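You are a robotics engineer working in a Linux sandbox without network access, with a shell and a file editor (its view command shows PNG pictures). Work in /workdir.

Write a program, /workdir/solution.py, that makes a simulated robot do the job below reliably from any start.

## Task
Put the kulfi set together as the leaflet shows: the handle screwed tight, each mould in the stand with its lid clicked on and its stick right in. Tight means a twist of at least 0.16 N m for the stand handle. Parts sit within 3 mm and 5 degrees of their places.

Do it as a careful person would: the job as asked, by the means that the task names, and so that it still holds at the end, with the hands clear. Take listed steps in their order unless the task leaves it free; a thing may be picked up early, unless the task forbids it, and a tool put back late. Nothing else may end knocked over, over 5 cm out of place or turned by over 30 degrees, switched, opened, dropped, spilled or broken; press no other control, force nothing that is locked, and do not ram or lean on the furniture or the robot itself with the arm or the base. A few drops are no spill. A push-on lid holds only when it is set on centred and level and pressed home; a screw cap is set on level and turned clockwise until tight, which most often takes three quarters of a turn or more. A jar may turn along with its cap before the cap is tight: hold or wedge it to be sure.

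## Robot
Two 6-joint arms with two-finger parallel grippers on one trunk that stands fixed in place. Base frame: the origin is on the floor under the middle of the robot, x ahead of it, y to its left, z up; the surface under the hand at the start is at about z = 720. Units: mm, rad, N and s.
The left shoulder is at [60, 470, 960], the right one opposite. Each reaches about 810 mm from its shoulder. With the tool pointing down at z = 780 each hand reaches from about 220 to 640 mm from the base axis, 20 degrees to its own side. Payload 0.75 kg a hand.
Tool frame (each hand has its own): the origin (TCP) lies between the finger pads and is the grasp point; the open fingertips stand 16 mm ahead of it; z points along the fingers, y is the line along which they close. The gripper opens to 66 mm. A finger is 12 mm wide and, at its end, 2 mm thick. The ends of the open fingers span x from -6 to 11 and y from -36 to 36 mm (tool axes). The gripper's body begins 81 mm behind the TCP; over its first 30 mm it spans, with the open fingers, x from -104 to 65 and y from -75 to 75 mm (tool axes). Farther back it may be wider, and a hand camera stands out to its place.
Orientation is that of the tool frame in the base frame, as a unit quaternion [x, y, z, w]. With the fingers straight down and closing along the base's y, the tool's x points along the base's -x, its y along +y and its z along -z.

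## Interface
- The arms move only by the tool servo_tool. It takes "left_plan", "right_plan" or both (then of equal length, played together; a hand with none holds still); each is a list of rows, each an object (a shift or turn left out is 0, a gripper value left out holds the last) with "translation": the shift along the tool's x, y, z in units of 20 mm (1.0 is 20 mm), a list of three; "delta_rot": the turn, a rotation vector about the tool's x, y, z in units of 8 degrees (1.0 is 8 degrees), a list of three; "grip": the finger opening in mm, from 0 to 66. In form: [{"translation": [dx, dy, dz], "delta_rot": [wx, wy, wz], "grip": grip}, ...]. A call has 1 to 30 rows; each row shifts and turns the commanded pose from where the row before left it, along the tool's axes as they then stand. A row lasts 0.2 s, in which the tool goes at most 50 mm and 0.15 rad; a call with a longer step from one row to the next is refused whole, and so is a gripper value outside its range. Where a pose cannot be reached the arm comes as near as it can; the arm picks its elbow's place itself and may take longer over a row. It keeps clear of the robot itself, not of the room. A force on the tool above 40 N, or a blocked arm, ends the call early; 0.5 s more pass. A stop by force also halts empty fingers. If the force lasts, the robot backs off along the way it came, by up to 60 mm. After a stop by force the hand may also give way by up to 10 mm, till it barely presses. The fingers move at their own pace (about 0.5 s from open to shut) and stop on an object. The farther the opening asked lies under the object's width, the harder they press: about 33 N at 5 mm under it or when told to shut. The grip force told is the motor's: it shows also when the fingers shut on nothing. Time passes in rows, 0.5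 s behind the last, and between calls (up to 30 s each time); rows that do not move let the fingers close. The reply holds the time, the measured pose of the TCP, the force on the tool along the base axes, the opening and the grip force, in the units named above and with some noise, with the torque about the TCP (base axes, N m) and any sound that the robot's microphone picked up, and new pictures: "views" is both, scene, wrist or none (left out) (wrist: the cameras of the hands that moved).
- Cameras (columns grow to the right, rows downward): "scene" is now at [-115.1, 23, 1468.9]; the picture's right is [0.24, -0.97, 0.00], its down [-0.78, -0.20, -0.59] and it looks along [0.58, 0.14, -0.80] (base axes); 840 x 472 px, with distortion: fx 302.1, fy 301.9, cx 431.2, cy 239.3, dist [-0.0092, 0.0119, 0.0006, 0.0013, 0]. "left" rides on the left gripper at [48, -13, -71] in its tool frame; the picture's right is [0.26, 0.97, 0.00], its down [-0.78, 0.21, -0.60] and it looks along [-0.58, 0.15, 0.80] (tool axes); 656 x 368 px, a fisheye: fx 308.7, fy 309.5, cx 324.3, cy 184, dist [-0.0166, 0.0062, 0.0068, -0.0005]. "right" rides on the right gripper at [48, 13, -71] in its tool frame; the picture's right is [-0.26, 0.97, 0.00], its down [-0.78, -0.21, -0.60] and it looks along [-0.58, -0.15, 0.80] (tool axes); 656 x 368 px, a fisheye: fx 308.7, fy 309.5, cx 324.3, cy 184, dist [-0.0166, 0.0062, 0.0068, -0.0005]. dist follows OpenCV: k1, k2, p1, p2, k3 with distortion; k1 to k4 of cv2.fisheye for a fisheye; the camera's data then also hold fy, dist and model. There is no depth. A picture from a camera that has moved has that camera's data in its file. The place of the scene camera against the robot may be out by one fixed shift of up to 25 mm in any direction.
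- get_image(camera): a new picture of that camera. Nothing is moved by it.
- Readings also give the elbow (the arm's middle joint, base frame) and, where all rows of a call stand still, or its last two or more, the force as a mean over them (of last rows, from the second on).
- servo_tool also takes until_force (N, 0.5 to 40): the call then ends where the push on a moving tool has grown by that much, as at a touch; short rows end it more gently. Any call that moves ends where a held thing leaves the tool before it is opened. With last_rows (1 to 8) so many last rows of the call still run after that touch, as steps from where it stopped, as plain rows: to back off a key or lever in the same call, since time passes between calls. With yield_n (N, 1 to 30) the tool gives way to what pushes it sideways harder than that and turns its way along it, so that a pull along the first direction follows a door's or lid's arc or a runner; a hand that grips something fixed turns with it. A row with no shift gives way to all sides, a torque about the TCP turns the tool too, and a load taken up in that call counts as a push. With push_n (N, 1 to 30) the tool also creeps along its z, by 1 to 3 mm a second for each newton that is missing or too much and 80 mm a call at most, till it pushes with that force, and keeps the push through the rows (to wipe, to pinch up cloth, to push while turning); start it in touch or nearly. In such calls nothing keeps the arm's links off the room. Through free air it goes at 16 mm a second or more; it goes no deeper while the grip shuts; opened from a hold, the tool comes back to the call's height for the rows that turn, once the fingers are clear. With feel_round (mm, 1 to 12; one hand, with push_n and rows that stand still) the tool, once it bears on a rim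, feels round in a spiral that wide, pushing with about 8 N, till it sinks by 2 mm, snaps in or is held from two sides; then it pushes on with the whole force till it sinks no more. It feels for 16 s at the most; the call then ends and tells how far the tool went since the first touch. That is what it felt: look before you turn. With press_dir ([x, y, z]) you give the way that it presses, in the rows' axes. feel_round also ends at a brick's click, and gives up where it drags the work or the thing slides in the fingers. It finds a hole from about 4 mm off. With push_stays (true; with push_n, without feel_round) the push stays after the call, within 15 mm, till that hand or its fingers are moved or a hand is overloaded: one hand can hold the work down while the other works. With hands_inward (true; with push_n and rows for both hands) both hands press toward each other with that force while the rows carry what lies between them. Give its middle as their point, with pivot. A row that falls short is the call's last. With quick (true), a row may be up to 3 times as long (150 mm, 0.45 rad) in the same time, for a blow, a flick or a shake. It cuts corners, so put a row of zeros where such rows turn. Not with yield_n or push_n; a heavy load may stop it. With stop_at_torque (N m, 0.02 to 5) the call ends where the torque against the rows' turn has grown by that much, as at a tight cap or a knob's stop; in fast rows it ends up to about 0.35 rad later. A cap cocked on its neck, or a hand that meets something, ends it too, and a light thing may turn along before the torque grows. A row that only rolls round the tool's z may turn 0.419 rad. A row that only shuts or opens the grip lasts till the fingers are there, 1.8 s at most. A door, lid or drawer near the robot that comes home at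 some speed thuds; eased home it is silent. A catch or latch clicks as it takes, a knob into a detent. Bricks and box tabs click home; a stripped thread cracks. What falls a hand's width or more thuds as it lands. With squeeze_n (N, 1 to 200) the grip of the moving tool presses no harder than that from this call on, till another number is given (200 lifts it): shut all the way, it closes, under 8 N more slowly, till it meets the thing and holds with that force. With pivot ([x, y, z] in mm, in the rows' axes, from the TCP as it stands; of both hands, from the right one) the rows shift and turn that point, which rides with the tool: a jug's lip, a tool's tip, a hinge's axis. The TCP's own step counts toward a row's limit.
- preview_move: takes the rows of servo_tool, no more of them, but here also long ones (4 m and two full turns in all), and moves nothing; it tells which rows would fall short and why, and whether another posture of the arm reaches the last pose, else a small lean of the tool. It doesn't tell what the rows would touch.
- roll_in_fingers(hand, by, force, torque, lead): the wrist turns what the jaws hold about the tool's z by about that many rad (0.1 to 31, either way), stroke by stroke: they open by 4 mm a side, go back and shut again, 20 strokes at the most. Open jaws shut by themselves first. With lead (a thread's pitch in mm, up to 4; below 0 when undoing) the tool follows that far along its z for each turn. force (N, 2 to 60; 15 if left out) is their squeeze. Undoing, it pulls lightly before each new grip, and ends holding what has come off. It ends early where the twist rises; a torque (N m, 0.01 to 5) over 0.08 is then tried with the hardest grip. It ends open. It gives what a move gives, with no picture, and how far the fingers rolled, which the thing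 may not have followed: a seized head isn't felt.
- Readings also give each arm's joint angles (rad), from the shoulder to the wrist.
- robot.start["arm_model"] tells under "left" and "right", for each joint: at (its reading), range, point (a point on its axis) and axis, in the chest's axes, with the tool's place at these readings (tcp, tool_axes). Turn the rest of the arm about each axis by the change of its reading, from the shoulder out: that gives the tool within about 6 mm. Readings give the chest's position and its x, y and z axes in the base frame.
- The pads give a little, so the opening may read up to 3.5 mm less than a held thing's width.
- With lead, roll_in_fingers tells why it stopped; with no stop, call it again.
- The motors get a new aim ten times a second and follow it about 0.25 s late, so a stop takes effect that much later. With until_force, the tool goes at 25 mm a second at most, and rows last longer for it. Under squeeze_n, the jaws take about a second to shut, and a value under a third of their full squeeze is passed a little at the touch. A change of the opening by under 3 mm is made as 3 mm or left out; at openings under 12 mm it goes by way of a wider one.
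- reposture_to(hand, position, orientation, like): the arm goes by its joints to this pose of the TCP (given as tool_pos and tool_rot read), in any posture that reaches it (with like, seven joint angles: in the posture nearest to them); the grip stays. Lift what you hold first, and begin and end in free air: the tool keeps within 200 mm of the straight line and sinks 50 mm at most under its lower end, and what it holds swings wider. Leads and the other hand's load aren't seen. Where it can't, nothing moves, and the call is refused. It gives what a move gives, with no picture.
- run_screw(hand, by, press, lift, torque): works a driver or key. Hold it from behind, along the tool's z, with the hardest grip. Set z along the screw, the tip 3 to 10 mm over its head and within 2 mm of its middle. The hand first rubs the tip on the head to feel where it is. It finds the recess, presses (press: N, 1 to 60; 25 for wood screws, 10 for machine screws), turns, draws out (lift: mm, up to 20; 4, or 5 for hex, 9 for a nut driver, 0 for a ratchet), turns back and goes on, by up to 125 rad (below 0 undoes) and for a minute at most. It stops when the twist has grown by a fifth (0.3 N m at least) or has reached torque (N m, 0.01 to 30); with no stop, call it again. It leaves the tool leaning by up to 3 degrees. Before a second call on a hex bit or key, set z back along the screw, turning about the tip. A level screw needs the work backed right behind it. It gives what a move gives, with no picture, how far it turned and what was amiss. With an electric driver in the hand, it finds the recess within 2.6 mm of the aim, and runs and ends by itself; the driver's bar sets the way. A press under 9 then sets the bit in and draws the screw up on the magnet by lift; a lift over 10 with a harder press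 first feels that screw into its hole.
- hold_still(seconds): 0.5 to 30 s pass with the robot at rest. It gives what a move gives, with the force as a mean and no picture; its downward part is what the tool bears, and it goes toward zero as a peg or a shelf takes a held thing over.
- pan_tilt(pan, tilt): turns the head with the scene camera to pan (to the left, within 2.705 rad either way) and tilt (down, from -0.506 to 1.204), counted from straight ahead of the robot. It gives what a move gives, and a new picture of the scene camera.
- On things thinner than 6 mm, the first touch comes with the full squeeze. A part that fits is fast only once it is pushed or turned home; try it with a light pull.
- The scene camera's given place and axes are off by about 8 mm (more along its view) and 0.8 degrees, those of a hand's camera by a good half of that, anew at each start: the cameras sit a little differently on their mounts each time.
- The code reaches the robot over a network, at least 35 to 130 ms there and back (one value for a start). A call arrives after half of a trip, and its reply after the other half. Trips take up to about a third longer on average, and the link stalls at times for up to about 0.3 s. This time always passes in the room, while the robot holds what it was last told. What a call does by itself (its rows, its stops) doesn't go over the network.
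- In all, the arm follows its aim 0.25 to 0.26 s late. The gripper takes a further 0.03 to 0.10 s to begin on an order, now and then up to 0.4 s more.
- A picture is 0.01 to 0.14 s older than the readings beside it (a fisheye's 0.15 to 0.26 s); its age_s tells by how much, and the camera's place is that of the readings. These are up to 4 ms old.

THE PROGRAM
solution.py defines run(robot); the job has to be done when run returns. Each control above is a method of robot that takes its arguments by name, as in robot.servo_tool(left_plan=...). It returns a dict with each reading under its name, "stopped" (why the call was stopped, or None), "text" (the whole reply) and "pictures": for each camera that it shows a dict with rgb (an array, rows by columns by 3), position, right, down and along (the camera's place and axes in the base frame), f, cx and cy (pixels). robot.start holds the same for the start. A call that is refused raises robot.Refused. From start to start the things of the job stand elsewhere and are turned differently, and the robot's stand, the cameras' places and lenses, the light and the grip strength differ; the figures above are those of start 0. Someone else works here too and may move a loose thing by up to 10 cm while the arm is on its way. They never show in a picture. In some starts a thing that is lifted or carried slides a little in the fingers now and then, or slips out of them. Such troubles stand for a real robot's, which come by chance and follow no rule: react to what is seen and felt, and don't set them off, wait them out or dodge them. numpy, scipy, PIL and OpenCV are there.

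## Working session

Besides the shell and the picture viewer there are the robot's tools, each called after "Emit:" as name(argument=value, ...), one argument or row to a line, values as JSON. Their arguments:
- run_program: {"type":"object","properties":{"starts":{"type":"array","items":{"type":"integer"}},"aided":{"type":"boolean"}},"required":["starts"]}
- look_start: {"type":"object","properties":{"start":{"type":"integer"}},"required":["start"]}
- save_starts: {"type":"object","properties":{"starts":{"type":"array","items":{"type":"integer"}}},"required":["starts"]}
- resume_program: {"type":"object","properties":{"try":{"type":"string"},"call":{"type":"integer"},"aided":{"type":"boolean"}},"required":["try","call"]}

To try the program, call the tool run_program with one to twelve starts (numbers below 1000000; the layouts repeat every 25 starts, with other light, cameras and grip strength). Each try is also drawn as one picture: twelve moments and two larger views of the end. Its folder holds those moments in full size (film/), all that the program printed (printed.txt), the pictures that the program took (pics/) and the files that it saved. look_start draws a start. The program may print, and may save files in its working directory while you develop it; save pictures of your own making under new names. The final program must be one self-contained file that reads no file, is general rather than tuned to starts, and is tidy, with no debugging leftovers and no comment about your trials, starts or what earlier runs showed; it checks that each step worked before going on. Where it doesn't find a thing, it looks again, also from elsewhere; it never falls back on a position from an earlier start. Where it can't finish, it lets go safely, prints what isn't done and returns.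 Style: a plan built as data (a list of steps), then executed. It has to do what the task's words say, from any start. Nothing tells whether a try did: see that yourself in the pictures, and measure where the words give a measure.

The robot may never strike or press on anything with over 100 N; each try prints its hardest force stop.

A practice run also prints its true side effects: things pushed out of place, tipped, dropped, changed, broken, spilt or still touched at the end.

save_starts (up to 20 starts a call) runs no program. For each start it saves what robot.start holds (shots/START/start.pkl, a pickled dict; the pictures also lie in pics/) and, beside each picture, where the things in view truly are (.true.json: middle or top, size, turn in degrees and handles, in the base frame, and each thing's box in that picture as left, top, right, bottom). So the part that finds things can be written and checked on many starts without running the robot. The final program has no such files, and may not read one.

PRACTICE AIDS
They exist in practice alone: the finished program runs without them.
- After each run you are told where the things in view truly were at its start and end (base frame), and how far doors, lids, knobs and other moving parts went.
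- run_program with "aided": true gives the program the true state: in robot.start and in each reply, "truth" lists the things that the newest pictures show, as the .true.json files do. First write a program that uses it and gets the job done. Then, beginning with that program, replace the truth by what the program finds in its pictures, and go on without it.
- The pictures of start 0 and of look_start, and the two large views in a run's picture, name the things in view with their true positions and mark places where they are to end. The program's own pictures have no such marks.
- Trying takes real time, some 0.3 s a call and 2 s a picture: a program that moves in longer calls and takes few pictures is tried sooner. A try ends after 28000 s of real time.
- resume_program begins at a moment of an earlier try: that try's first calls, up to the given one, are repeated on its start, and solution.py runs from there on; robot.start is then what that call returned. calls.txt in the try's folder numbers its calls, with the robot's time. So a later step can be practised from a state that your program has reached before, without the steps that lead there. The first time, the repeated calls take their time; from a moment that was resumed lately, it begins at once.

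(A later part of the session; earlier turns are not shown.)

```bash
cd /workdir && ls && wc -l src/*.py && cat build.sh sub.py dry.py
```

```text
__pycache__
build.sh
cal0.pkl
dry.py
dv.py
geo.py
mont.py
parts_param.py
pics
runs
shots
solution.py
src
start0
sub.py
t10.py
t11.py
t12.py
t13.py
t14.py
t15.py
t16.py
t17.py
t2.py
t3.py
t4.py
t5.py
t6.py
t7.py
t8.py
t9.py
t_cal.py
t_fing.py
t_stand.py
v
views6.pkl
   175 src/arm.py
   130 src/arm_old.py
    71 src/cam.py
    52 src/dev.py
    38 src/exp0.py
    29 src/exp1.py
    48 src/exp2.py
    96 src/exp3.py
    43 src/exp4.py
    32 src/exp5.py
    22 src/exp6.py
    25 src/exp7.py
    14 src/exp8.py
    13 src/exp9.py
    91 src/eyes.py
   226 src/fit.py
   359 src/job.py
   140 src/kin.py
   148 src/moves.py
    59 src/parts.py
   151 src/room.py
    78 src/shapes.py
   150 src/world.py
  2190 total
#!/bin/bash
# usage: build.sh file1 file2 ... (in src/, without .py); dev hooks are kept if 'dev' is among the files
cd /workdir; : > solution.py
if [[ " $* " == *" dev "* ]]; then PAT='^from .*#dev$'; else PAT='#dev$'; fi
for f in "$@"; do grep -v "$PAT" src/$f.py >> solution.py; printf '\n\n' >> solution.py; done
python3 -m py_compile solution.py
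def sub(f,*pairs):
    s=open('/workdir/src/'+f).read()
    for a,b in pairs:
        assert a in s,(f,a)
        s=s.replace(a,b)
    open('/workdir/src/'+f,'w').write(s)
"""offline dry run of the planning with a perfect arm and no pictures"""
import sys,time,pickle,traceback,io,contextlib
import numpy as np
import solution as S
from solution import *
from t14 import truth
class Fake:
    class Refused(Exception): pass
    def __init__(s,n):
        s.start=pickle.load(open(f'shots/{n}/start.pkl','rb')); s.start['truth']=truth(n); s.t=0
        s.aim={h:forward(h,read_joints(s.start,h)) for h in HANDS}; s.w=dict.fromkeys(HANDS,66.); s.q={h:solve(h,s.aim[h]) for h in HANDS}; s.rolls=0
    def reply(s,**k):
        r=dict(stopped=None,time=round(s.t,1)); r.update(k)
        for h in HANDS:
            T,P,_=chain(h,s.q[h]); r.update({h+'_tool_pos':T[:3,3],h+'_tool_rot':Rotation.from_matrix(T[:3,:3]).as_quat(),h+'_joint angles':np.insert(s.q[h]*MIRROR[h],2,0),h+'_elbow':P[2],h+'_gripper_width':s.w[h],h+'_force':[0,0,0],h+'_moment':[0,0,0.5*(s.rolls>=2)]})
        return r
    def reposture_to(s,hand,**k): s.aim[hand]=forward(hand,s.q[hand]); s.t+=1; return s.reply()
    def get_image(s,**k): return {}
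    def servo_tool(s,**k):
        for h in HANDS:
            for r in k.get(h+'_plan',[]):
                w=np.radians(8)*np.array(r.get('delta_rot',[0,0,0.])); assert np.linalg.norm(w)<0.15 or (np.abs(w[:2]).max()<1e-6 and not any(r['translation'])),r
                s.aim[h]=s.aim[h]@pose(20*np.array(r['translation']),rot(w)); a=solve(h,s.aim[h])-SAG; s.q[h]=np.clip(s.q[h],a-FRICTION,a+FRICTION); s.t+=0.2
                if 'grip' in r:
                    s.w[h]=r['grip']
                    if r['grip']==0:
                        p=forward(h,s.q[h])[:3,3]; t=min(s.J.things,key=lambda t:np.linalg.norm(apply(t.at,t.kind.grip_height*UP)-p)); s.w[h]=t.kind.grip_width-1
        s.t+=0.6
        if 'stop_at_torque' in k:
            s.rolls+=1
            if s.rolls==2: s.J.handle.frame.T[2,3]=HUB_TOP; return s.reply(stopped='torque')
        return s.reply(heard='snap')
def look(s,arm,*w): s.robot.r.pics=getattr(s.robot.r,'pics',0)+1; return [True]*len(w)
Bench.look=look; Bench.dev_read=lambda s,r:None; S.checkpoint=lambda *a:None
init=Job.__init__
def init2(s,r): init(s,r); r.r.J=s
Job.__init__=init2
for n in map(int,sys.argv[1:]):
    R=Fake(n); t=time.time(); o=io.StringIO()
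    with contextlib.redirect_stdout(o):
        try: run(R)
        except Exception as e: print('FAIL',repr(e)); print(''.join('FAIL '+l+'\n' for l in traceback.format_exc().split('\n')[-12:] if 'File' in l))
    print('==',n,'cpu %.0f robot %.0f pics %d'%(time.time()-t,R.t,getattr(R,'pics',0)))
    print(' | '.join(l.replace('CHOOSE ','').replace('lean ','').replace('pick ','').replace('put ','').replace('left','L').replace('right','R') for l in o.getvalue().split('\n') if l.startswith(('CHOOSE','STAND','FAIL','TROUBLE'))))
```

```bash
cd /workdir && cat src/kin.py src/cam.py src/fit.py
```

```text
from collections import namedtuple
from functools import lru_cache

import cv2
import numpy as np
from scipy.sparse.csgraph import dijkstra
from scipy.spatial import ConvexHull
from scipy.spatial.transform import Rotation

# ---------------------------------------------------------------- geometry

UP = np.array([0.0, 0.0, 1.0])
DOWN = np.diag([-1.0, 1.0, -1.0])
HANDS = ("left", "right")
MIRROR = {"left": np.array([-1.0, 1, 1, -1, 1, -1]), "right": np.ones(6)}
SHOULDER = {"left": np.array([60.0, 470.0, 960.0]), "right": np.array([60.0, -470.0, 960.0])}
UPPER_ARM = np.array([59.55, 0.0, 300.0])
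FOREARM = 300.0
WRIST_TO_TCP = 199.75
FULL_REACH, EASY_REACH = 603.0, 590.0
Q_LOW = np.array([-3.05, -1.81, 0.035, -3.05, -1.83, -3.05])
Q_HIGH = np.array([3.05, 1.22, 3.10, 3.05, 2.19, 3.05])


def unit(v):
    return v / np.linalg.norm(v)


def wrap(a, period=2 * np.pi):
    return (a + period / 2) % period - period / 2


def rot(v):
    return cv2.Rodrigues(np.array(v, float))[0]


def rotvec(R):
    return Rotation.from_matrix(R).as_rotvec()


def rot_y(a):
    c, s = np.cos(a), np.sin(a)
    return np.array([[c, 0, s], [0, 1, 0], [-s, 0, c]])


def rot_z(a):
    c, s = np.cos(a), np.sin(a)
    return np.array([[c, -s, 0], [s, c, 0], [0, 0, 1]])


def align(a, b):
    """The shortest turn that takes direction a to direction b."""
    axis = np.cross(a, b)
    return rot(axis * np.arctan2(np.linalg.norm(axis), a @ b) / max(np.linalg.norm(axis), 1e-12))


def pose(p=(0, 0, 0), R=np.eye(3)):
    T = np.eye(4)
    T[:3, :3], T[:3, 3] = R, p
    return T


def inv(T):
    return pose(-T[:3, :3].T @ T[:3, 3], T[:3, :3].T)


def apply(T, points):
    return np.asarray(points, float) @ T[:3, :3].T + T[:3, 3]


def nudge(T, d):
    """T shifted by d[:3] and turned about its own origin by d[3:], both in the outer axes."""
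    return pose(T[:3, 3] + d[:3], rot(d[3:]) @ T[:3, :3])


def shifted(T, offset):
    return pose(T[:3, 3] + offset, T[:3, :3])


def difference(A, B):
    """The d for which nudge(B, d) is A."""
    return np.r_[A[:3, 3] - B[:3, 3], rotvec(A[:3, :3] @ B[:3, :3].T)]


def hand_axes(heading, lean):
    """Tool axes with the fingers down, leaning by lean toward heading; the camera trails."""
    return rot_z(heading) @ rot_y(-lean) @ DOWN


# ---------------------------------------------------------------- arm kinematics

def chain(hand, q):
    """Tool pose, joint points and joint axes; q counts as on the right arm."""
    R1 = rot_z(q[0])
    R2 = R1 @ rot_y(q[1])
    R3 = R2 @ rot_y(q[2])
    R4 = R3 @ rot_z(q[3])
    R5 = R4 @ rot_y(q[4])
    shoulder = SHOULDER[hand]
    elbow = shoulder + R2 @ UPPER_ARM
    wrist = elbow + R3[:, 2] * FOREARM
    tool = pose(wrist + R5[:, 2] * WRIST_TO_TCP, R5 @ rot_z(q[5]))
    points = np.array([shoulder, shoulder, elbow, wrist, wrist, wrist])
    axes = np.array([UP, R1[:, 1], R1[:, 1], R3[:, 2], R4[:, 1], R5[:, 2]])
    return tool, points, axes


def forward(hand, q):
    return chain(hand, q)[0]


def jacobian(hand, q):
    tool, points, axes = chain(hand, q)
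    return np.vstack([np.cross(axes, tool[:3, 3] - points).T, axes.T])


def wrist_reach(hand, T):
    return np.linalg.norm(T[:3, 3] - WRIST_TO_TCP * T[:3, 2] - SHOULDER[hand])


def solve(hand, T):
    """Joint angles that come nearest to a tool pose, with the elbow up and the wrist unflipped."""
    w = T[:3, 3] - WRIST_TO_TCP * T[:3, 2] - SHOULDER[hand]
    upper, offset = np.linalg.norm(UPPER_ARM), np.arctan2(UPPER_ARM[0], UPPER_ARM[2])
    c = np.clip((w @ w - upper ** 2 - FOREARM ** 2) / (2 * upper * FOREARM), -1, 1)
    bend = np.arccos(c)
    q1 = np.arctan2(w[1], w[0])
    q2 = np.arctan2(np.hypot(w[0], w[1]), w[2]) - np.arctan2(FOREARM * np.sin(bend), upper + FOREARM * c) - offset
    q3 = bend + offset
    W = (rot_z(q1) @ rot_y(q2 + q3)).T @ T[:3, :3]
    return np.array([q1, q2, q3, np.arctan2(W[1, 2], W[0, 2]), np.arccos(np.clip(W[2, 2], -1, 1)),
                     np.arctan2(W[2, 1], -W[2, 0])])


def inverse(hand, T, reach=FULL_REACH):
    """Joint angles for a tool pose, or None if it is out of reach."""
    if wrist_reach(hand, T) > reach:
        return None
    q = solve(hand, T)
    return q if np.all((q > Q_LOW) & (q < Q_HIGH)) else None
from kin import *  #dev
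# ---------------------------------------------------------------- pictures

CHANNELS = np.array([[1 / 3, 1 / 3, 1 / 3], [0.7, 0.0, -0.7], [-0.5, 1.0, -0.5]], np.float32)


class Picture:
    """One picture with its lens; camera axes are right, down, along."""

    def __init__(self, data):
        self.rgb = np.asarray(data["rgb"])
        self.height, self.width = self.rgb.shape[:2]
        self.focal = np.array([data["f"], data.get("fy", data["f"])])
        self.centre = np.array([data["cx"], data["cy"]])
        self.dist = np.array(data["dist"], float)
        self.fisheye = data["model"] == "fisheye"
        axes = np.column_stack([data["right"], data["down"], data["along"]])
        self.given = pose(data["position"], Rotation.from_matrix(axes).as_matrix())
        colour = self.rgb.astype(np.float32)
        lit = colour.mean(2) > 12
        colour *= 80.0 / max(np.median(colour[lit].mean(1)), 25.0) if lit.any() else 1.0
        self.channels = cv2.GaussianBlur(colour @ CHANNELS.T, (0, 0), 0.6)

    def sample(self, uv, image=None):
        image = self.channels if image is None else image
        uv = np.asarray(uv, np.float32)
        flat = uv.reshape(len(uv), -1, 2)
        got = cv2.remap(image, flat[..., 0], flat[..., 1], cv2.INTER_LINEAR, borderMode=cv2.BORDER_REPLICATE)
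        return got.reshape(uv.shape[:-1] + image.shape[2:])

    def shows(self, uv, margin=3):
        inside = np.all((uv > margin) & (uv < np.array([self.width, self.height]) - 1 - margin), axis=-1)
        if self.fisheye:
            inside &= np.linalg.norm((uv - self.centre) / self.focal, axis=-1) < 1.04
        return inside

    def project(self, X):
        """Pixels of points given in the camera's axes."""
        k = self.dist
        if self.fisheye:
            r = np.maximum(np.hypot(X[..., 0], X[..., 1]), 1e-9)
            t = np.minimum(np.arctan2(r, X[..., 2]), 1.5)
            t2 = t * t
            scale = t * (1 + t2 * (k[0] + t2 * (k[1] + t2 * (k[2] + t2 * k[3])))) / r
            return X[..., :2] * scale[..., None] * self.focal + self.centre
        xy = X[..., :2] / np.maximum(X[..., 2:], 1e-6)
        return self._distort(xy) * self.focal + self.centre

    def _distort(self, xy):
        k, x, y = self.dist, xy[..., 0], xy[..., 1]
        r2 = x * x + y * y
        radial = 1 + r2 * (k[0] + r2 * (k[1] + r2 * k[4]))
        return np.stack([x * radial + 2 * k[2] * x * y + k[3] * (r2 + 2 * x * x),
                         y * radial + k[2] * (r2 + 2 * y * y) + 2 * k[3] * x * y], -1)

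    def rays(self, uv):
        """Unit rays in the camera's axes through pixels."""
        seen = (np.asarray(uv, float) - self.centre) / self.focal
        k = self.dist
        if self.fisheye:
            bent = np.maximum(np.linalg.norm(seen, axis=-1, keepdims=True), 1e-9)
            t = bent
            for _ in range(6):
                t2 = t * t
                t = bent / (1 + t2 * (k[0] + t2 * (k[1] + t2 * (k[2] + t2 * k[3]))))
            return np.concatenate([seen / bent * np.sin(t), np.cos(t)], -1)
        xy = seen
        for _ in range(6):
            xy = xy + seen - self._distort(xy)
        d = np.concatenate([xy, np.ones_like(xy[..., :1])], -1)
        return d / np.linalg.norm(d, axis=-1, keepdims=True)
from cam import *  #dev
# ---------------------------------------------------------------- finding edges of known shapes

# What an edge looks like from inside to outside, as weights on brightness, warmth and greenness.
ANY = (0.0, 0.0, 0.0)
LIGHTER, DARKER = (1.0, 0.0, 0.0), (-1.0, 0.0, 0.0)
LESS_ORANGE, MORE_ORANGE = (0.0, -0.7, 0.0), (0.3, 0.6, 0.0)
LESS_GREEN = (0.0, 0.0, -1.0)


class Shape:
    """Edges and solids of a thing in its own axes: z up its middle, the origin at its foot."""

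    def __init__(self):
        self.edges = np.zeros((0, 12))
        self.cones = []
        self.outlines = []
        self.rims = []
        self.hulls = []

    def _add(self, points, tangents, outward, cue):
        self.edges = np.vstack([self.edges, edge_rows(points, tangents, outward, cue)])

    def circle(self, r, z, cue=ANY, at=(0, 0), count=48):
        radial = spokes(count)
        self._add(np.array([at[0], at[1], z]) + r * radial, np.cross(UP, radial), radial, cue)

    def line(self, a, b, cue=ANY, outward=UP, count=20):
        a, b = np.array(a, float), np.array(b, float)
        self._add(np.linspace(a, b, count + 2)[1:-1], unit(b - a), outward, cue)

    def cone(self, r0, z0, r1, z1, cue=None, at=(0, 0), bore=0.0, count=12):
        self.cones.append((at[0], at[1], r0, z0, r1, z1, bore))
        if cue is not None:
            self.outlines.append((np.array([at[0], at[1], 0.0]), r0, z0, r1, z1, cue, count))

    def lathe(self, profile, cue):
        """A round solid through (radius, height) corners from its foot up, seen by its outline."""
        corners = np.array([(0, profile[0][1]), *profile, (0, profile[-1][1])], float)
        normals = [unit(step[::-1] * (1, -1)) for step in np.diff(corners, axis=0)]
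        for (r0, z0), (r1, z1) in zip(profile, profile[1:]):
            self.cone(r0, z0, r1, z1, cue, count=int(np.clip((z1 - z0) / 2.5, 1, 18)))
        for (r, z), below, above in zip(profile, normals, normals[1:]):
            self.rims.append((r, z, below, above, cue, spokes(int(12 + 1.5 * r))))

    def hull(self, corners):
        self.hulls.append(np.unique(ConvexHull(corners).equations.round(5), axis=0))

    def edges_from(self, eye):
        """All edges, with the outlines that the round parts have when seen from eye."""
        rows = [self.edges]
        for at, r0, z0, r1, z1, cue, count in self.outlines:
            slope, d = (r1 - r0) / (z1 - z0), eye - at
            c = (r0 + slope * (d[2] - z0)) / max(np.hypot(d[0], d[1]), 1e-6)
            if abs(c) < 1:
                for a in np.arctan2(d[1], d[0]) + np.arccos(c) * np.array([1, -1]):
                    radial = np.array([np.cos(a), np.sin(a), 0])
                    points = np.linspace(at + r0 * radial + z0 * UP, at + r1 * radial + z1 * UP, count + 2)[1:-1]
                    rows.append(edge_rows(points, unit(UP + slope * radial), radial, cue))
        for r, z, below, above, cue, radial in self.rims:
            sight = np.column_stack([radial @ eye - r, np.full(len(radial), eye[2] - z)])
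            out = radial[(sight @ below) * (sight @ above) < 0]
            slant = below + above
            rows.append(edge_rows(r * out + z * UP, out[:, [1, 0, 2]] * (-1, 1, 0), slant[0] * out + slant[1] * UP, cue))
        return np.vstack(rows)

    def hides(self, eye, points, margin):
        """Whether the solids, grown by margin, lie between eye and each point."""
        ray = points - eye
        hidden = np.zeros(len(points), bool)
        dz = np.where(np.abs(ray[:, 2]) < 1e-6, 1e-6, ray[:, 2])
        for x, y, r0, z0, r1, z1, bore in self.cones:
            ta, tb = (z0 - margin - eye[2]) / dz, (z1 + margin - eye[2]) / dz
            t0, t1 = np.maximum(np.minimum(ta, tb), 0), np.minimum(np.maximum(ta, tb), 1)
            slope, o = (r1 - r0) / (z1 - z0), eye[:2] - (x, y)
            ra, rb = r0 + margin + slope * (eye[2] - z0), slope * dz
            dd, od = (ray[:, :2] ** 2).sum(1), ray[:, :2] @ o
            a, b, c = dd - rb * rb, od - ra * rb, o @ o - ra * ra
            nearest = np.clip(-b / np.where(np.abs(a) < 1e-9, 1e-9, a), t0, t1)
            hit = (t0 < t1) & np.any([a * t * t + 2 * b * t + c < 0 for t in (t0, t1, nearest)], axis=0)
            if bore:
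                hit &= np.any([dd * t * t + 2 * od * t + o @ o > (bore - margin) ** 2 for t in (t0, t1)], axis=0)
            hidden |= hit
        for planes in self.hulls:
            rate = ray @ planes[:, :3].T
            t = (margin - planes[:, 3] - planes[:, :3] @ eye) / np.where(np.abs(rate) < 1e-9, 1e-9, rate)
            enter, leave = np.where(rate <= -1e-9, t, 0).max(1), np.where(rate > -1e-9, t, 1).min(1)
            hidden |= np.maximum(enter, 0) < np.minimum(leave, 1)
        return hidden


def spokes(count):
    a = np.arange(count) * 2 * np.pi / count
    return np.column_stack([np.cos(a), np.sin(a), 0 * a])


def edge_rows(points, tangents, outward, cue):
    return np.hstack([np.broadcast_to(np.array(v, float), points.shape) for v in (points, tangents, outward, cue)])


def hidden_by(blockers, X):
    """Whether points in the camera's axes are behind any of the (shape, pose, margin) blockers."""
    hidden = np.zeros(len(X), bool)
    for shape, T, margin in blockers:
        back = inv(T)
        hidden |= shape.hides(back[:3, 3], apply(back, X), margin)
    return hidden


class Outline:
    """The visible edges of a shape at pose T in the camera's axes, and how they move with T."""

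    def __init__(self, picture, shape, T, blockers):
        eye = inv(T)[:3, 3]
        rows = shape.edges_from(eye)
        rows = rows[~shape.hides(eye, rows[:, :3], -0.12)]
        X = apply(T, rows[:, :3])
        uv = picture.project(X)
        self.possible = len(rows)
        keep = picture.shows(uv) & (X[:, 2] > 5)
        keep[keep] = ~hidden_by(blockers, X[keep])
        rows, X, uv = rows[keep], X[keep], uv[keep]
        slope = np.stack([(picture.project(X + 0.01 * e) - uv) / 0.01 for e in np.eye(3)], -1)
        along = np.einsum("nij,nj->ni", slope, rows[:, 3:6] @ T[:3, :3].T)
        normal = along[:, ::-1] * (1, -1) / np.maximum(np.linalg.norm(along, axis=1, keepdims=True), 1e-9)
        pull = np.einsum("ni,nij->nj", normal, slope)
        side = np.where((pull * (rows[:, 6:9] @ T[:3, :3].T)).sum(1) < 0, -1.0, 1.0)[:, None]
        self.points, self.uv, self.normal, self.cue = rows[:, :3], uv, normal * side, rows[:, 9:]
        self.arm = X - T[:3, 3]
        self.slope = slope
        self.J = np.hstack([pull * side, np.cross(self.arm, pull * side)])

    def response(self, gradient):
        """Edge strength from 0 to 1 for channel gradients of shape (edges, samples, 3)."""
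        signed = np.maximum(np.einsum("nkc,nc->nk", gradient, self.cue), 0)
        return np.where(self.cue.any(1)[:, None], signed, np.linalg.norm(gradient, axis=2))

    def candidates(self, picture, reach, count=5):
        """Offsets along the normals, and strengths from 0 to 1, of the best edges within reach."""
        steps = np.arange(-reach - 1, reach + 1.01, 0.5)
        across = self.uv[:, None] + steps[None, :, None] * self.normal[:, None]
        tangent = self.normal[:, None, ::-1] * (1, -1)
        profile = sum(picture.sample(across + k * tangent) for k in (-1, 0, 1)) / 3
        strength = self.response(profile[:, 2:] - profile[:, :-2])
        before, here, after = strength[:, :-2], strength[:, 1:-1], strength[:, 2:]
        peak = np.where((here > before) & (here >= after), here, 0)
        offset = steps[2:-2] + 0.25 * (before - after) / np.minimum(before - 2 * here + after, -1e-6)
        best = np.argsort(-peak, axis=1)[:, :count]
        return np.take_along_axis(offset, best, 1), saturate(np.take_along_axis(peak, best, 1))


def saturate(strength):
    return strength ** 2 / (strength ** 2 + 12.0)


def likely_poses(picture, line, cov, count):
    """The best changes of pose on a grid over all that the covariance allows."""
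    pick = np.linspace(0, len(line.uv) - 1, min(len(line.uv), 140)).astype(int)
    root = np.linalg.cholesky(cov + 1e-12 * np.eye(6))
    slope = line.slope[pick]
    flow = np.concatenate([slope, np.cross(line.arm[pick, None], slope)], axis=2) @ root
    _, spread, axes = np.linalg.svd(line.J[pick] @ root / np.sqrt(len(pick)), full_matrices=False)
    step = 1.5
    while np.prod(2 * np.floor(3 * spread / step + 0.4) + 1) > 30000:
        step *= 1.15
    ticks = [np.arange(-n, n + 1) * step / max(s, 1e-9) for s in spread for n in [np.floor(3 * s / step + 0.4)]]
    grid = np.stack(np.meshgrid(*ticks, indexing="ij"), -1).reshape(-1, len(ticks))
    grid = grid[(grid ** 2).sum(1) < 14]
    if len(grid) == 1:
        return [np.zeros(6)], step
    moved = line.uv[pick, None] + (flow @ (grid @ axes).T).transpose(0, 2, 1)
    smooth = cv2.GaussianBlur(picture.channels, (0, 0), 0.5 * step)
    half = line.normal[pick, None] * 0.7 * step
    gradient = picture.sample(moved + half, smooth) - picture.sample(moved - half, smooth)
    cue = line.cue[pick]
    signed = np.maximum(np.einsum("nkc,nc->nk", gradient, cue), 0)
    strength = np.where(cue.any(1)[:, None], signed, np.linalg.norm(gradient, axis=2))
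    score = (strength / (strength + 15)).mean(0) - 0.004 * (grid ** 2).sum(1)
    found = []
    for _ in range(count):
        best = grid[np.argmax(score)]
        found.append(root @ (best @ axes))
        score[np.linalg.norm((grid - best) * spread, axis=1) < 1.6 * step] = -9
        if score.max() < -8:
            break
    return found, step


class Fit:
    """A shape's pose drawn onto the picture's edges from a first guess, held near a prior."""

    def __init__(self, picture, shape, T, prior, cov, blockers, blur):
        self.T, self.support, self.count, self.score = T, 0.0, 0, -np.inf
        stiffness = np.linalg.inv(cov + 1e-12 * np.eye(6))
        for widths in ((blur, 0.8 * blur, 0.6 * blur, 1.0, 0.8), (0.9, 0.7, 0.6, 0.6, 0.6)):
            line = Outline(picture, shape, self.T, blockers)
            if len(line.uv) < 8:
                return
            offset, strength = line.candidates(picture, np.ceil(2.5 * widths[0]))
            known, change = difference(self.T, prior), np.zeros(6)
            trust = min(1.0, 60 / len(offset)) / 0.4 ** 2
            for width in widths:
                miss = offset - (line.J @ change)[:, None]
                near = strength * np.exp(-0.5 * (miss / width) ** 2)
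                share = near / (near.sum(1, keepdims=True) + 0.2)
                self.information = trust * (line.J.T * share.sum(1)) @ line.J
                pull = trust * line.J.T @ (share * miss).sum(1)
                change += np.linalg.solve(self.information + stiffness, pull - stiffness @ (known + change))
            self.T = nudge(self.T, change)
        off = difference(self.T, prior)
        self.line, self.share, self.miss = line, share, miss
        self.count, self.support = len(offset), near.max(1).mean()
        self.surprise = off @ stiffness @ off
        self.pull = stiffness @ off
        self.score = self.support - 0.004 * self.surprise


def locate(picture, shape, prior, cov, blockers, tries=4):
    """The best Fit of a shape that is expected at prior with covariance cov, or None if out of view."""
    line = Outline(picture, shape, prior, blockers)
    if len(line.uv) < 12:
        return None
    starts, step = likely_poses(picture, line, cov, tries)
    fits = [Fit(picture, shape, nudge(prior, d), prior, cov, blockers, step) for d in starts]
    best = max(fits, key=lambda f: f.score)
    return best if best.count else None
```

```bash
cd /workdir && cat src/shapes.py src/parts.py src/world.py
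```

```text
from fit import *  #dev
# ---------------------------------------------------------------- the things and the hand, in mm

PLATE, PLATE_TOP = 73.2, 6.1
RING_SPACING, RING_RADIUS, RING_TOP = 60.0, 23.7, 53.8
SEAT_TOP, HUB_TOP, STUD_TOP = 8.0, 53.6, 68.0
SEATS = [RING_SPACING * np.array([np.cos(a), np.sin(a), 0]) for a in np.radians([45, 135, 225, 315])]


def stand_shape():
    s = Shape()
    corners = [unit(seat) * PLATE * np.sqrt(2) for seat in SEATS]
    for i, seat in enumerate(SEATS):
        a, b, at = corners[i], corners[i - 1], seat[:2]
        s.line(a + PLATE_TOP * UP, b + PLATE_TOP * UP, count=36)
        for r, z in ((RING_RADIUS, RING_TOP), (RING_RADIUS, 48.3), (19.5, RING_TOP), (18.15, 48.3)):
            s.circle(r, z, at=at, count=40)
        s.cone(RING_RADIUS, 48.3, RING_RADIUS, RING_TOP, at=at, bore=19.5)
        s.circle(16.0, 9.0, at=at, count=20)
        s.circle(13.0, 9.0, at=at, count=20)
        s.cone(16.0, PLATE_TOP, 16.0, 9.0, at=at, bore=13.0)
        out = unit(seat)
        sides = [k * 3.85 * np.cross(UP, out) + z * UP for k in (1, -1) for z in (49.6, 52.0)]
        for side in sides:
            s.line(12 * out + side, 36 * out + side, count=5)
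        s.hull([r * out + side for r in (0, 37) for side in sides])
    s.hull(corners + [c + PLATE_TOP * UP for c in corners])
    s.cone(11.0, PLATE_TOP, 11.0, HUB_TOP, ANY, count=8)
    s.circle(11.0, HUB_TOP, count=20)
    s.cone(3.0, HUB_TOP, 3.0, STUD_TOP, ANY, count=4)
    s.circle(3.0, STUD_TOP, count=12)
    return s


def finger_points(points, width, side):
    return (np.array(points, float) + (0, width / 2, 0)) * (1, side, 1)


def finger_edges(width):
    """The ridges of both fingers that a hand camera sees against the room, in tool axes."""
    s = Shape()
    for side in (1, -1):
        far_tip, far, tip, outer_tip, outer, inner, back = corners = finger_points(
            [(-3.5, 0.2, 17), (-25.3, 6.2, -45), (6.6, 0.2, 17), (6.6, 1.9, 17), (16.8, 23.2, -33),
             (16.3, 3.3, -33), (-25.3, 25, -45)], width, side)
        s.line(far_tip, far, LIGHTER, (-1, -side, 0), 24)
        s.line(outer_tip, outer, LIGHTER, (1, side, 1), 24)
        s.line(far_tip, tip, LIGHTER, (0, -side, 1), 8)
        s.line(tip, outer_tip, LIGHTER, (0, 0, 1), 2)
        s.hull(corners)
    return s


@lru_cache(maxsize=None)
def finger_solids(width):
    s = Shape()
    for side in (1, -1):
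        s.hull(finger_points([(-3.5, 0, 17), (6.6, 0, 17), (-3.5, 2, 17), (6.6, 2, 17), (-25, 6, -45),
                              (-25, 28, -45), (18, 25, -38), (17, 3.5, -38)], width, side))
        s.hull(finger_points([(x, y, z) for x, z, out in ((18, -37, 25), (25, -44, 27), (27, -55, 29), (20, -80, 42),
                                                          (-28, -80, 42), (-22, -37, 25)) for y in (4, out)],
                             width, side))
    return s


GRIPPER_BOXES = (((-32, 32), (-75, 75), (-140, -81)), ((-106, -30), (-27, 27), (-150, -81)),
                 ((30, 68), (-35, 35), (-110, -60)), ((-35, 35), (-40, 40), (-235, -140)))


def box(xs, ys, zs):
    return np.array([(x, y, z) for x in xs for y in ys for z in zs], float)


def gripper_body():
    s = Shape()
    for spans in GRIPPER_BOXES:
        s.hull(box(*spans))
    return s
from shapes import *  #dev
MOULD_HEIGHT, LID_HEIGHT, STICK_HEIGHT, HANDLE_HEIGHT = 89.6, 22.2, 114.0, 128.7
LID_DECK, LID_OVERLAP, STICK_SHOULDER = 14.2, 10.7, 74.0
LEAFLET_SLOPE = 0.65


def mould_shape():
    s = Shape()
    s.cone(12.4, 0, 21.5, MOULD_HEIGHT, ANY, count=10)
    s.circle(21.5, MOULD_HEIGHT, DARKER)
    s.circle(19.9, MOULD_HEIGHT, LIGHTER)
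    s.circle(12.4, 0, count=16)
    return s


def lid_shape():
    s = Shape()
    s.lathe([(25.1, 0), (24.6, LID_DECK)], LESS_ORANGE)
    s.circle(24.6, LID_DECK, count=36)
    s.cone(8.4, LID_DECK, 8.4, LID_HEIGHT)
    s.circle(8.4, LID_DECK, count=20)
    s.circle(8.4, LID_HEIGHT, count=20)
    s.circle(4.5, LID_HEIGHT, MORE_ORANGE, count=16)
    return s


def stick_shape():
    s = Shape()
    s.lathe([(2.8, 0), (2.8, STICK_SHOULDER)], LESS_GREEN)
    s.lathe([(5.5, STICK_SHOULDER), (6.4, 75.5), (6.4, 110), (5.0, STICK_HEIGHT)], LESS_GREEN)
    return s


def handle_shape():
    s = Shape()
    s.lathe([(13.0, 0), (13.0, 2), (8.7, 15)], ANY)
    s.cone(8.7, 15, 4.8, 21)
    s.circle(8.7, 15, DARKER, count=24)
    s.circle(4.8, 21, LIGHTER, count=12)
    s.cone(4.8, 21, 4.8, 108, ANY, count=14)
    s.lathe([(11, 108.5), (13.7, 111.2), (13.7, 124.2), (11, HANDLE_HEIGHT)], LIGHTER)
    return s


def block_shape():
    """The block that the sticks stand in, long along its x."""
    s = Shape()
    s.hull(box((-100, 100), (-30, 30), (0, 40)))
    for y in (-30, -10, 10, 30):
        s.line((-105, y, 40), (105, y, 40))
    return s


def leaflet_shape():
    """The leaflet, with the middle of its lower edge at the origin, leaning back along its x."""
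    s = Shape()
    for z in np.linspace(0, 270, 14):
        s.line((LEAFLET_SLOPE * z, -240, z), (LEAFLET_SLOPE * z, 240, z))
    return s
from parts import *  #dev
# ---------------------------------------------------------------- one estimate of everything

TABLE_Z = 720.0
FIXED = np.array([0.02, 0.02, 0.02, 1e-4, 1e-4, 1e-4])
JOINT_OFFSET = np.array([0.02, 0.02, 0.025, 0.045, 0.045, 0.045])
JOINT_FLEX = np.array([1e-5, 0.001, 0.002, 0.005, 0.005, 1e-5])
JOINT_SLACK = np.array([0.0007, 0.0007, 0.001, 0.0015, 0.0015, 0.0015])


def carried(offset):
    """How a pose at offset from a frame's origin changes when that frame is nudged."""
    A = np.eye(6)
    A[:3, 3:] = np.cross(np.eye(3), offset).T
    return A


def turned(R):
    return np.kron(np.eye(2), R)


def gravity_torques(hand, q):
    tool, points, axes = chain(hand, q)
    shoulder, elbow, wrist = points[1:4]
    masses = ((0.8, shoulder + 0.7 * (elbow - shoulder), 2), (0.75, elbow + 0.6 * (wrist - elbow), 3),
              (0.9, wrist + 90 * tool[:3, 2], 6))
    torques = np.zeros(6)
    for mass, centre, count in masses:
        torques[:count] += (np.cross(centre - points, -9.81e-3 * mass * UP) * axes).sum(1)[:count]
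    return torques


class Frame:
    """A pose on a parent frame whose error is part of the estimate."""

    def __init__(self, world, parent, T, sigma):
        self.world, self.parent, self.T = world, parent, T
        self.slots = world.add(self, sigma)

    def shift(self, d):
        self.T = nudge(self.T, d)

    def place(self):
        """The pose in the base frame and its derivative by all errors of the estimate."""
        above, J = self.parent.place() if self.parent else (np.eye(4), np.zeros((6, len(self.world.cov))))
        T = above @ self.T
        J = carried(T[:3, 3] - above[:3, 3]) @ J
        J[:, self.slots] += turned(above[:3, :3])
        return T, J

    @property
    def at(self):
        return self.parent.at @ self.T if self.parent else self.T

    def loosen(self, sigma, height=0.0):
        """Add doubt about the place of the point at that height on the own axis, and about turns round it."""
        A = carried(-height * self.T[:3, 2])
        self.world.cov[self.slots, self.slots] += A @ np.diag(np.square(sigma)) @ A.T

    def reset(self, parent, T, sigma, height=0.0):
        self.parent, self.T = parent, T
        self.world.cov[self.slots, :] = self.world.cov[:, self.slots] = 0
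        self.loosen(sigma, height)

    def attach(self, parent, sigma):
        """Ride on another frame from now on, with sigma of new doubt."""
        self.T, J = self.world.relative(parent, self)
        self.parent = parent
        change = np.eye(len(self.world.cov))
        change[self.slots] = J
        self.world.cov = change @ self.world.cov @ change.T
        self.loosen(sigma)


class Tool:
    """Where a tool truly is: the joint readings plus offsets, flex under weight and a wandering rest."""

    def __init__(self, world, hand, q):
        self.world, self.hand, self.q = world, hand, q
        self.errors = np.zeros(18)
        self.slots = world.add(self, np.r_[JOINT_OFFSET, JOINT_FLEX, JOINT_SLACK])

    def shift(self, d):
        self.errors += d

    def error_terms(self, q):
        return np.hstack([np.eye(6), np.diag(gravity_torques(self.hand, q)), np.eye(6)])

    def true_joints(self, q):
        return q + self.error_terms(q) @ self.errors

    def motor_joints(self, q):
        return q - self.error_terms(q) @ self.errors

    @property
    def at(self):
        return forward(self.hand, self.true_joints(self.q))

    def place(self):
        q = self.true_joints(self.q)
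        J = np.zeros((6, len(self.world.cov)))
        J[:, self.slots] = jacobian(self.hand, q) @ self.error_terms(self.q)
        return forward(self.hand, q), J

    def moved_to(self, q):
        kept = np.exp(-np.linalg.norm(q - self.q) / 0.6 - 0.01)
        slack = slice(self.slots.stop - 6, self.slots.stop)
        self.q = q
        self.errors[12:] *= kept
        self.world.cov[slack, :] *= kept
        self.world.cov[:, slack] *= kept
        self.world.cov[slack, slack] += (1 - kept ** 2) * np.diag(JOINT_SLACK ** 2)


class World:
    """A Kalman filter over the arms' and cameras' errors and the places of all things."""

    def __init__(self):
        self.cov = np.zeros((0, 0))
        self.members = []
        self.table = Frame(self, None, pose([0, 0, TABLE_Z]), np.r_[0.01, 0.01, 3.0, 5e-4, 5e-4, 1e-5])

    def add(self, member, sigma):
        n = len(self.cov)
        self.cov = np.pad(self.cov, (0, len(sigma)))
        self.cov[n:, n:] = np.diag(np.square(sigma))
        self.members.append(member)
        return slice(n, n + len(sigma))

    def relative(self, viewer, frame):
        """The pose of frame in the viewer's axes and its derivative."""
        (V, Jv), (T, Jt) = viewer.place(), frame.place()
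        return inv(V) @ T, turned(V[:3, :3].T) @ (Jt - carried(T[:3, 3] - V[:3, 3]) @ Jv)

    def learn(self, J, expected_cov, change, information):
        """Take in that a pose with derivative J was best explained after the given change."""
        stiffness = np.linalg.inv(expected_cov)
        gain = self.cov @ J.T @ stiffness
        step = gain @ change
        for member in self.members:
            member.shift(step[member.slots])
        self.cov = self.cov - gain @ (expected_cov - np.linalg.inv(stiffness + information)) @ gain.T
        self.cov = (self.cov + self.cov.T) / 2

    def expect(self, camera, frame):
        T, J = self.relative(camera, frame)
        ray, distance = unit(T[:3, 3]), np.linalg.norm(T[:3, 3])
        floor = np.diag([(0.05 + 0.0005 * distance) ** 2] * 3 + [0.002 ** 2] * 3)
        floor[:3, :3] += np.outer(ray, ray) * (0.003 * distance) ** 2
        return T, J, J @ self.cov @ J.T + floor
```

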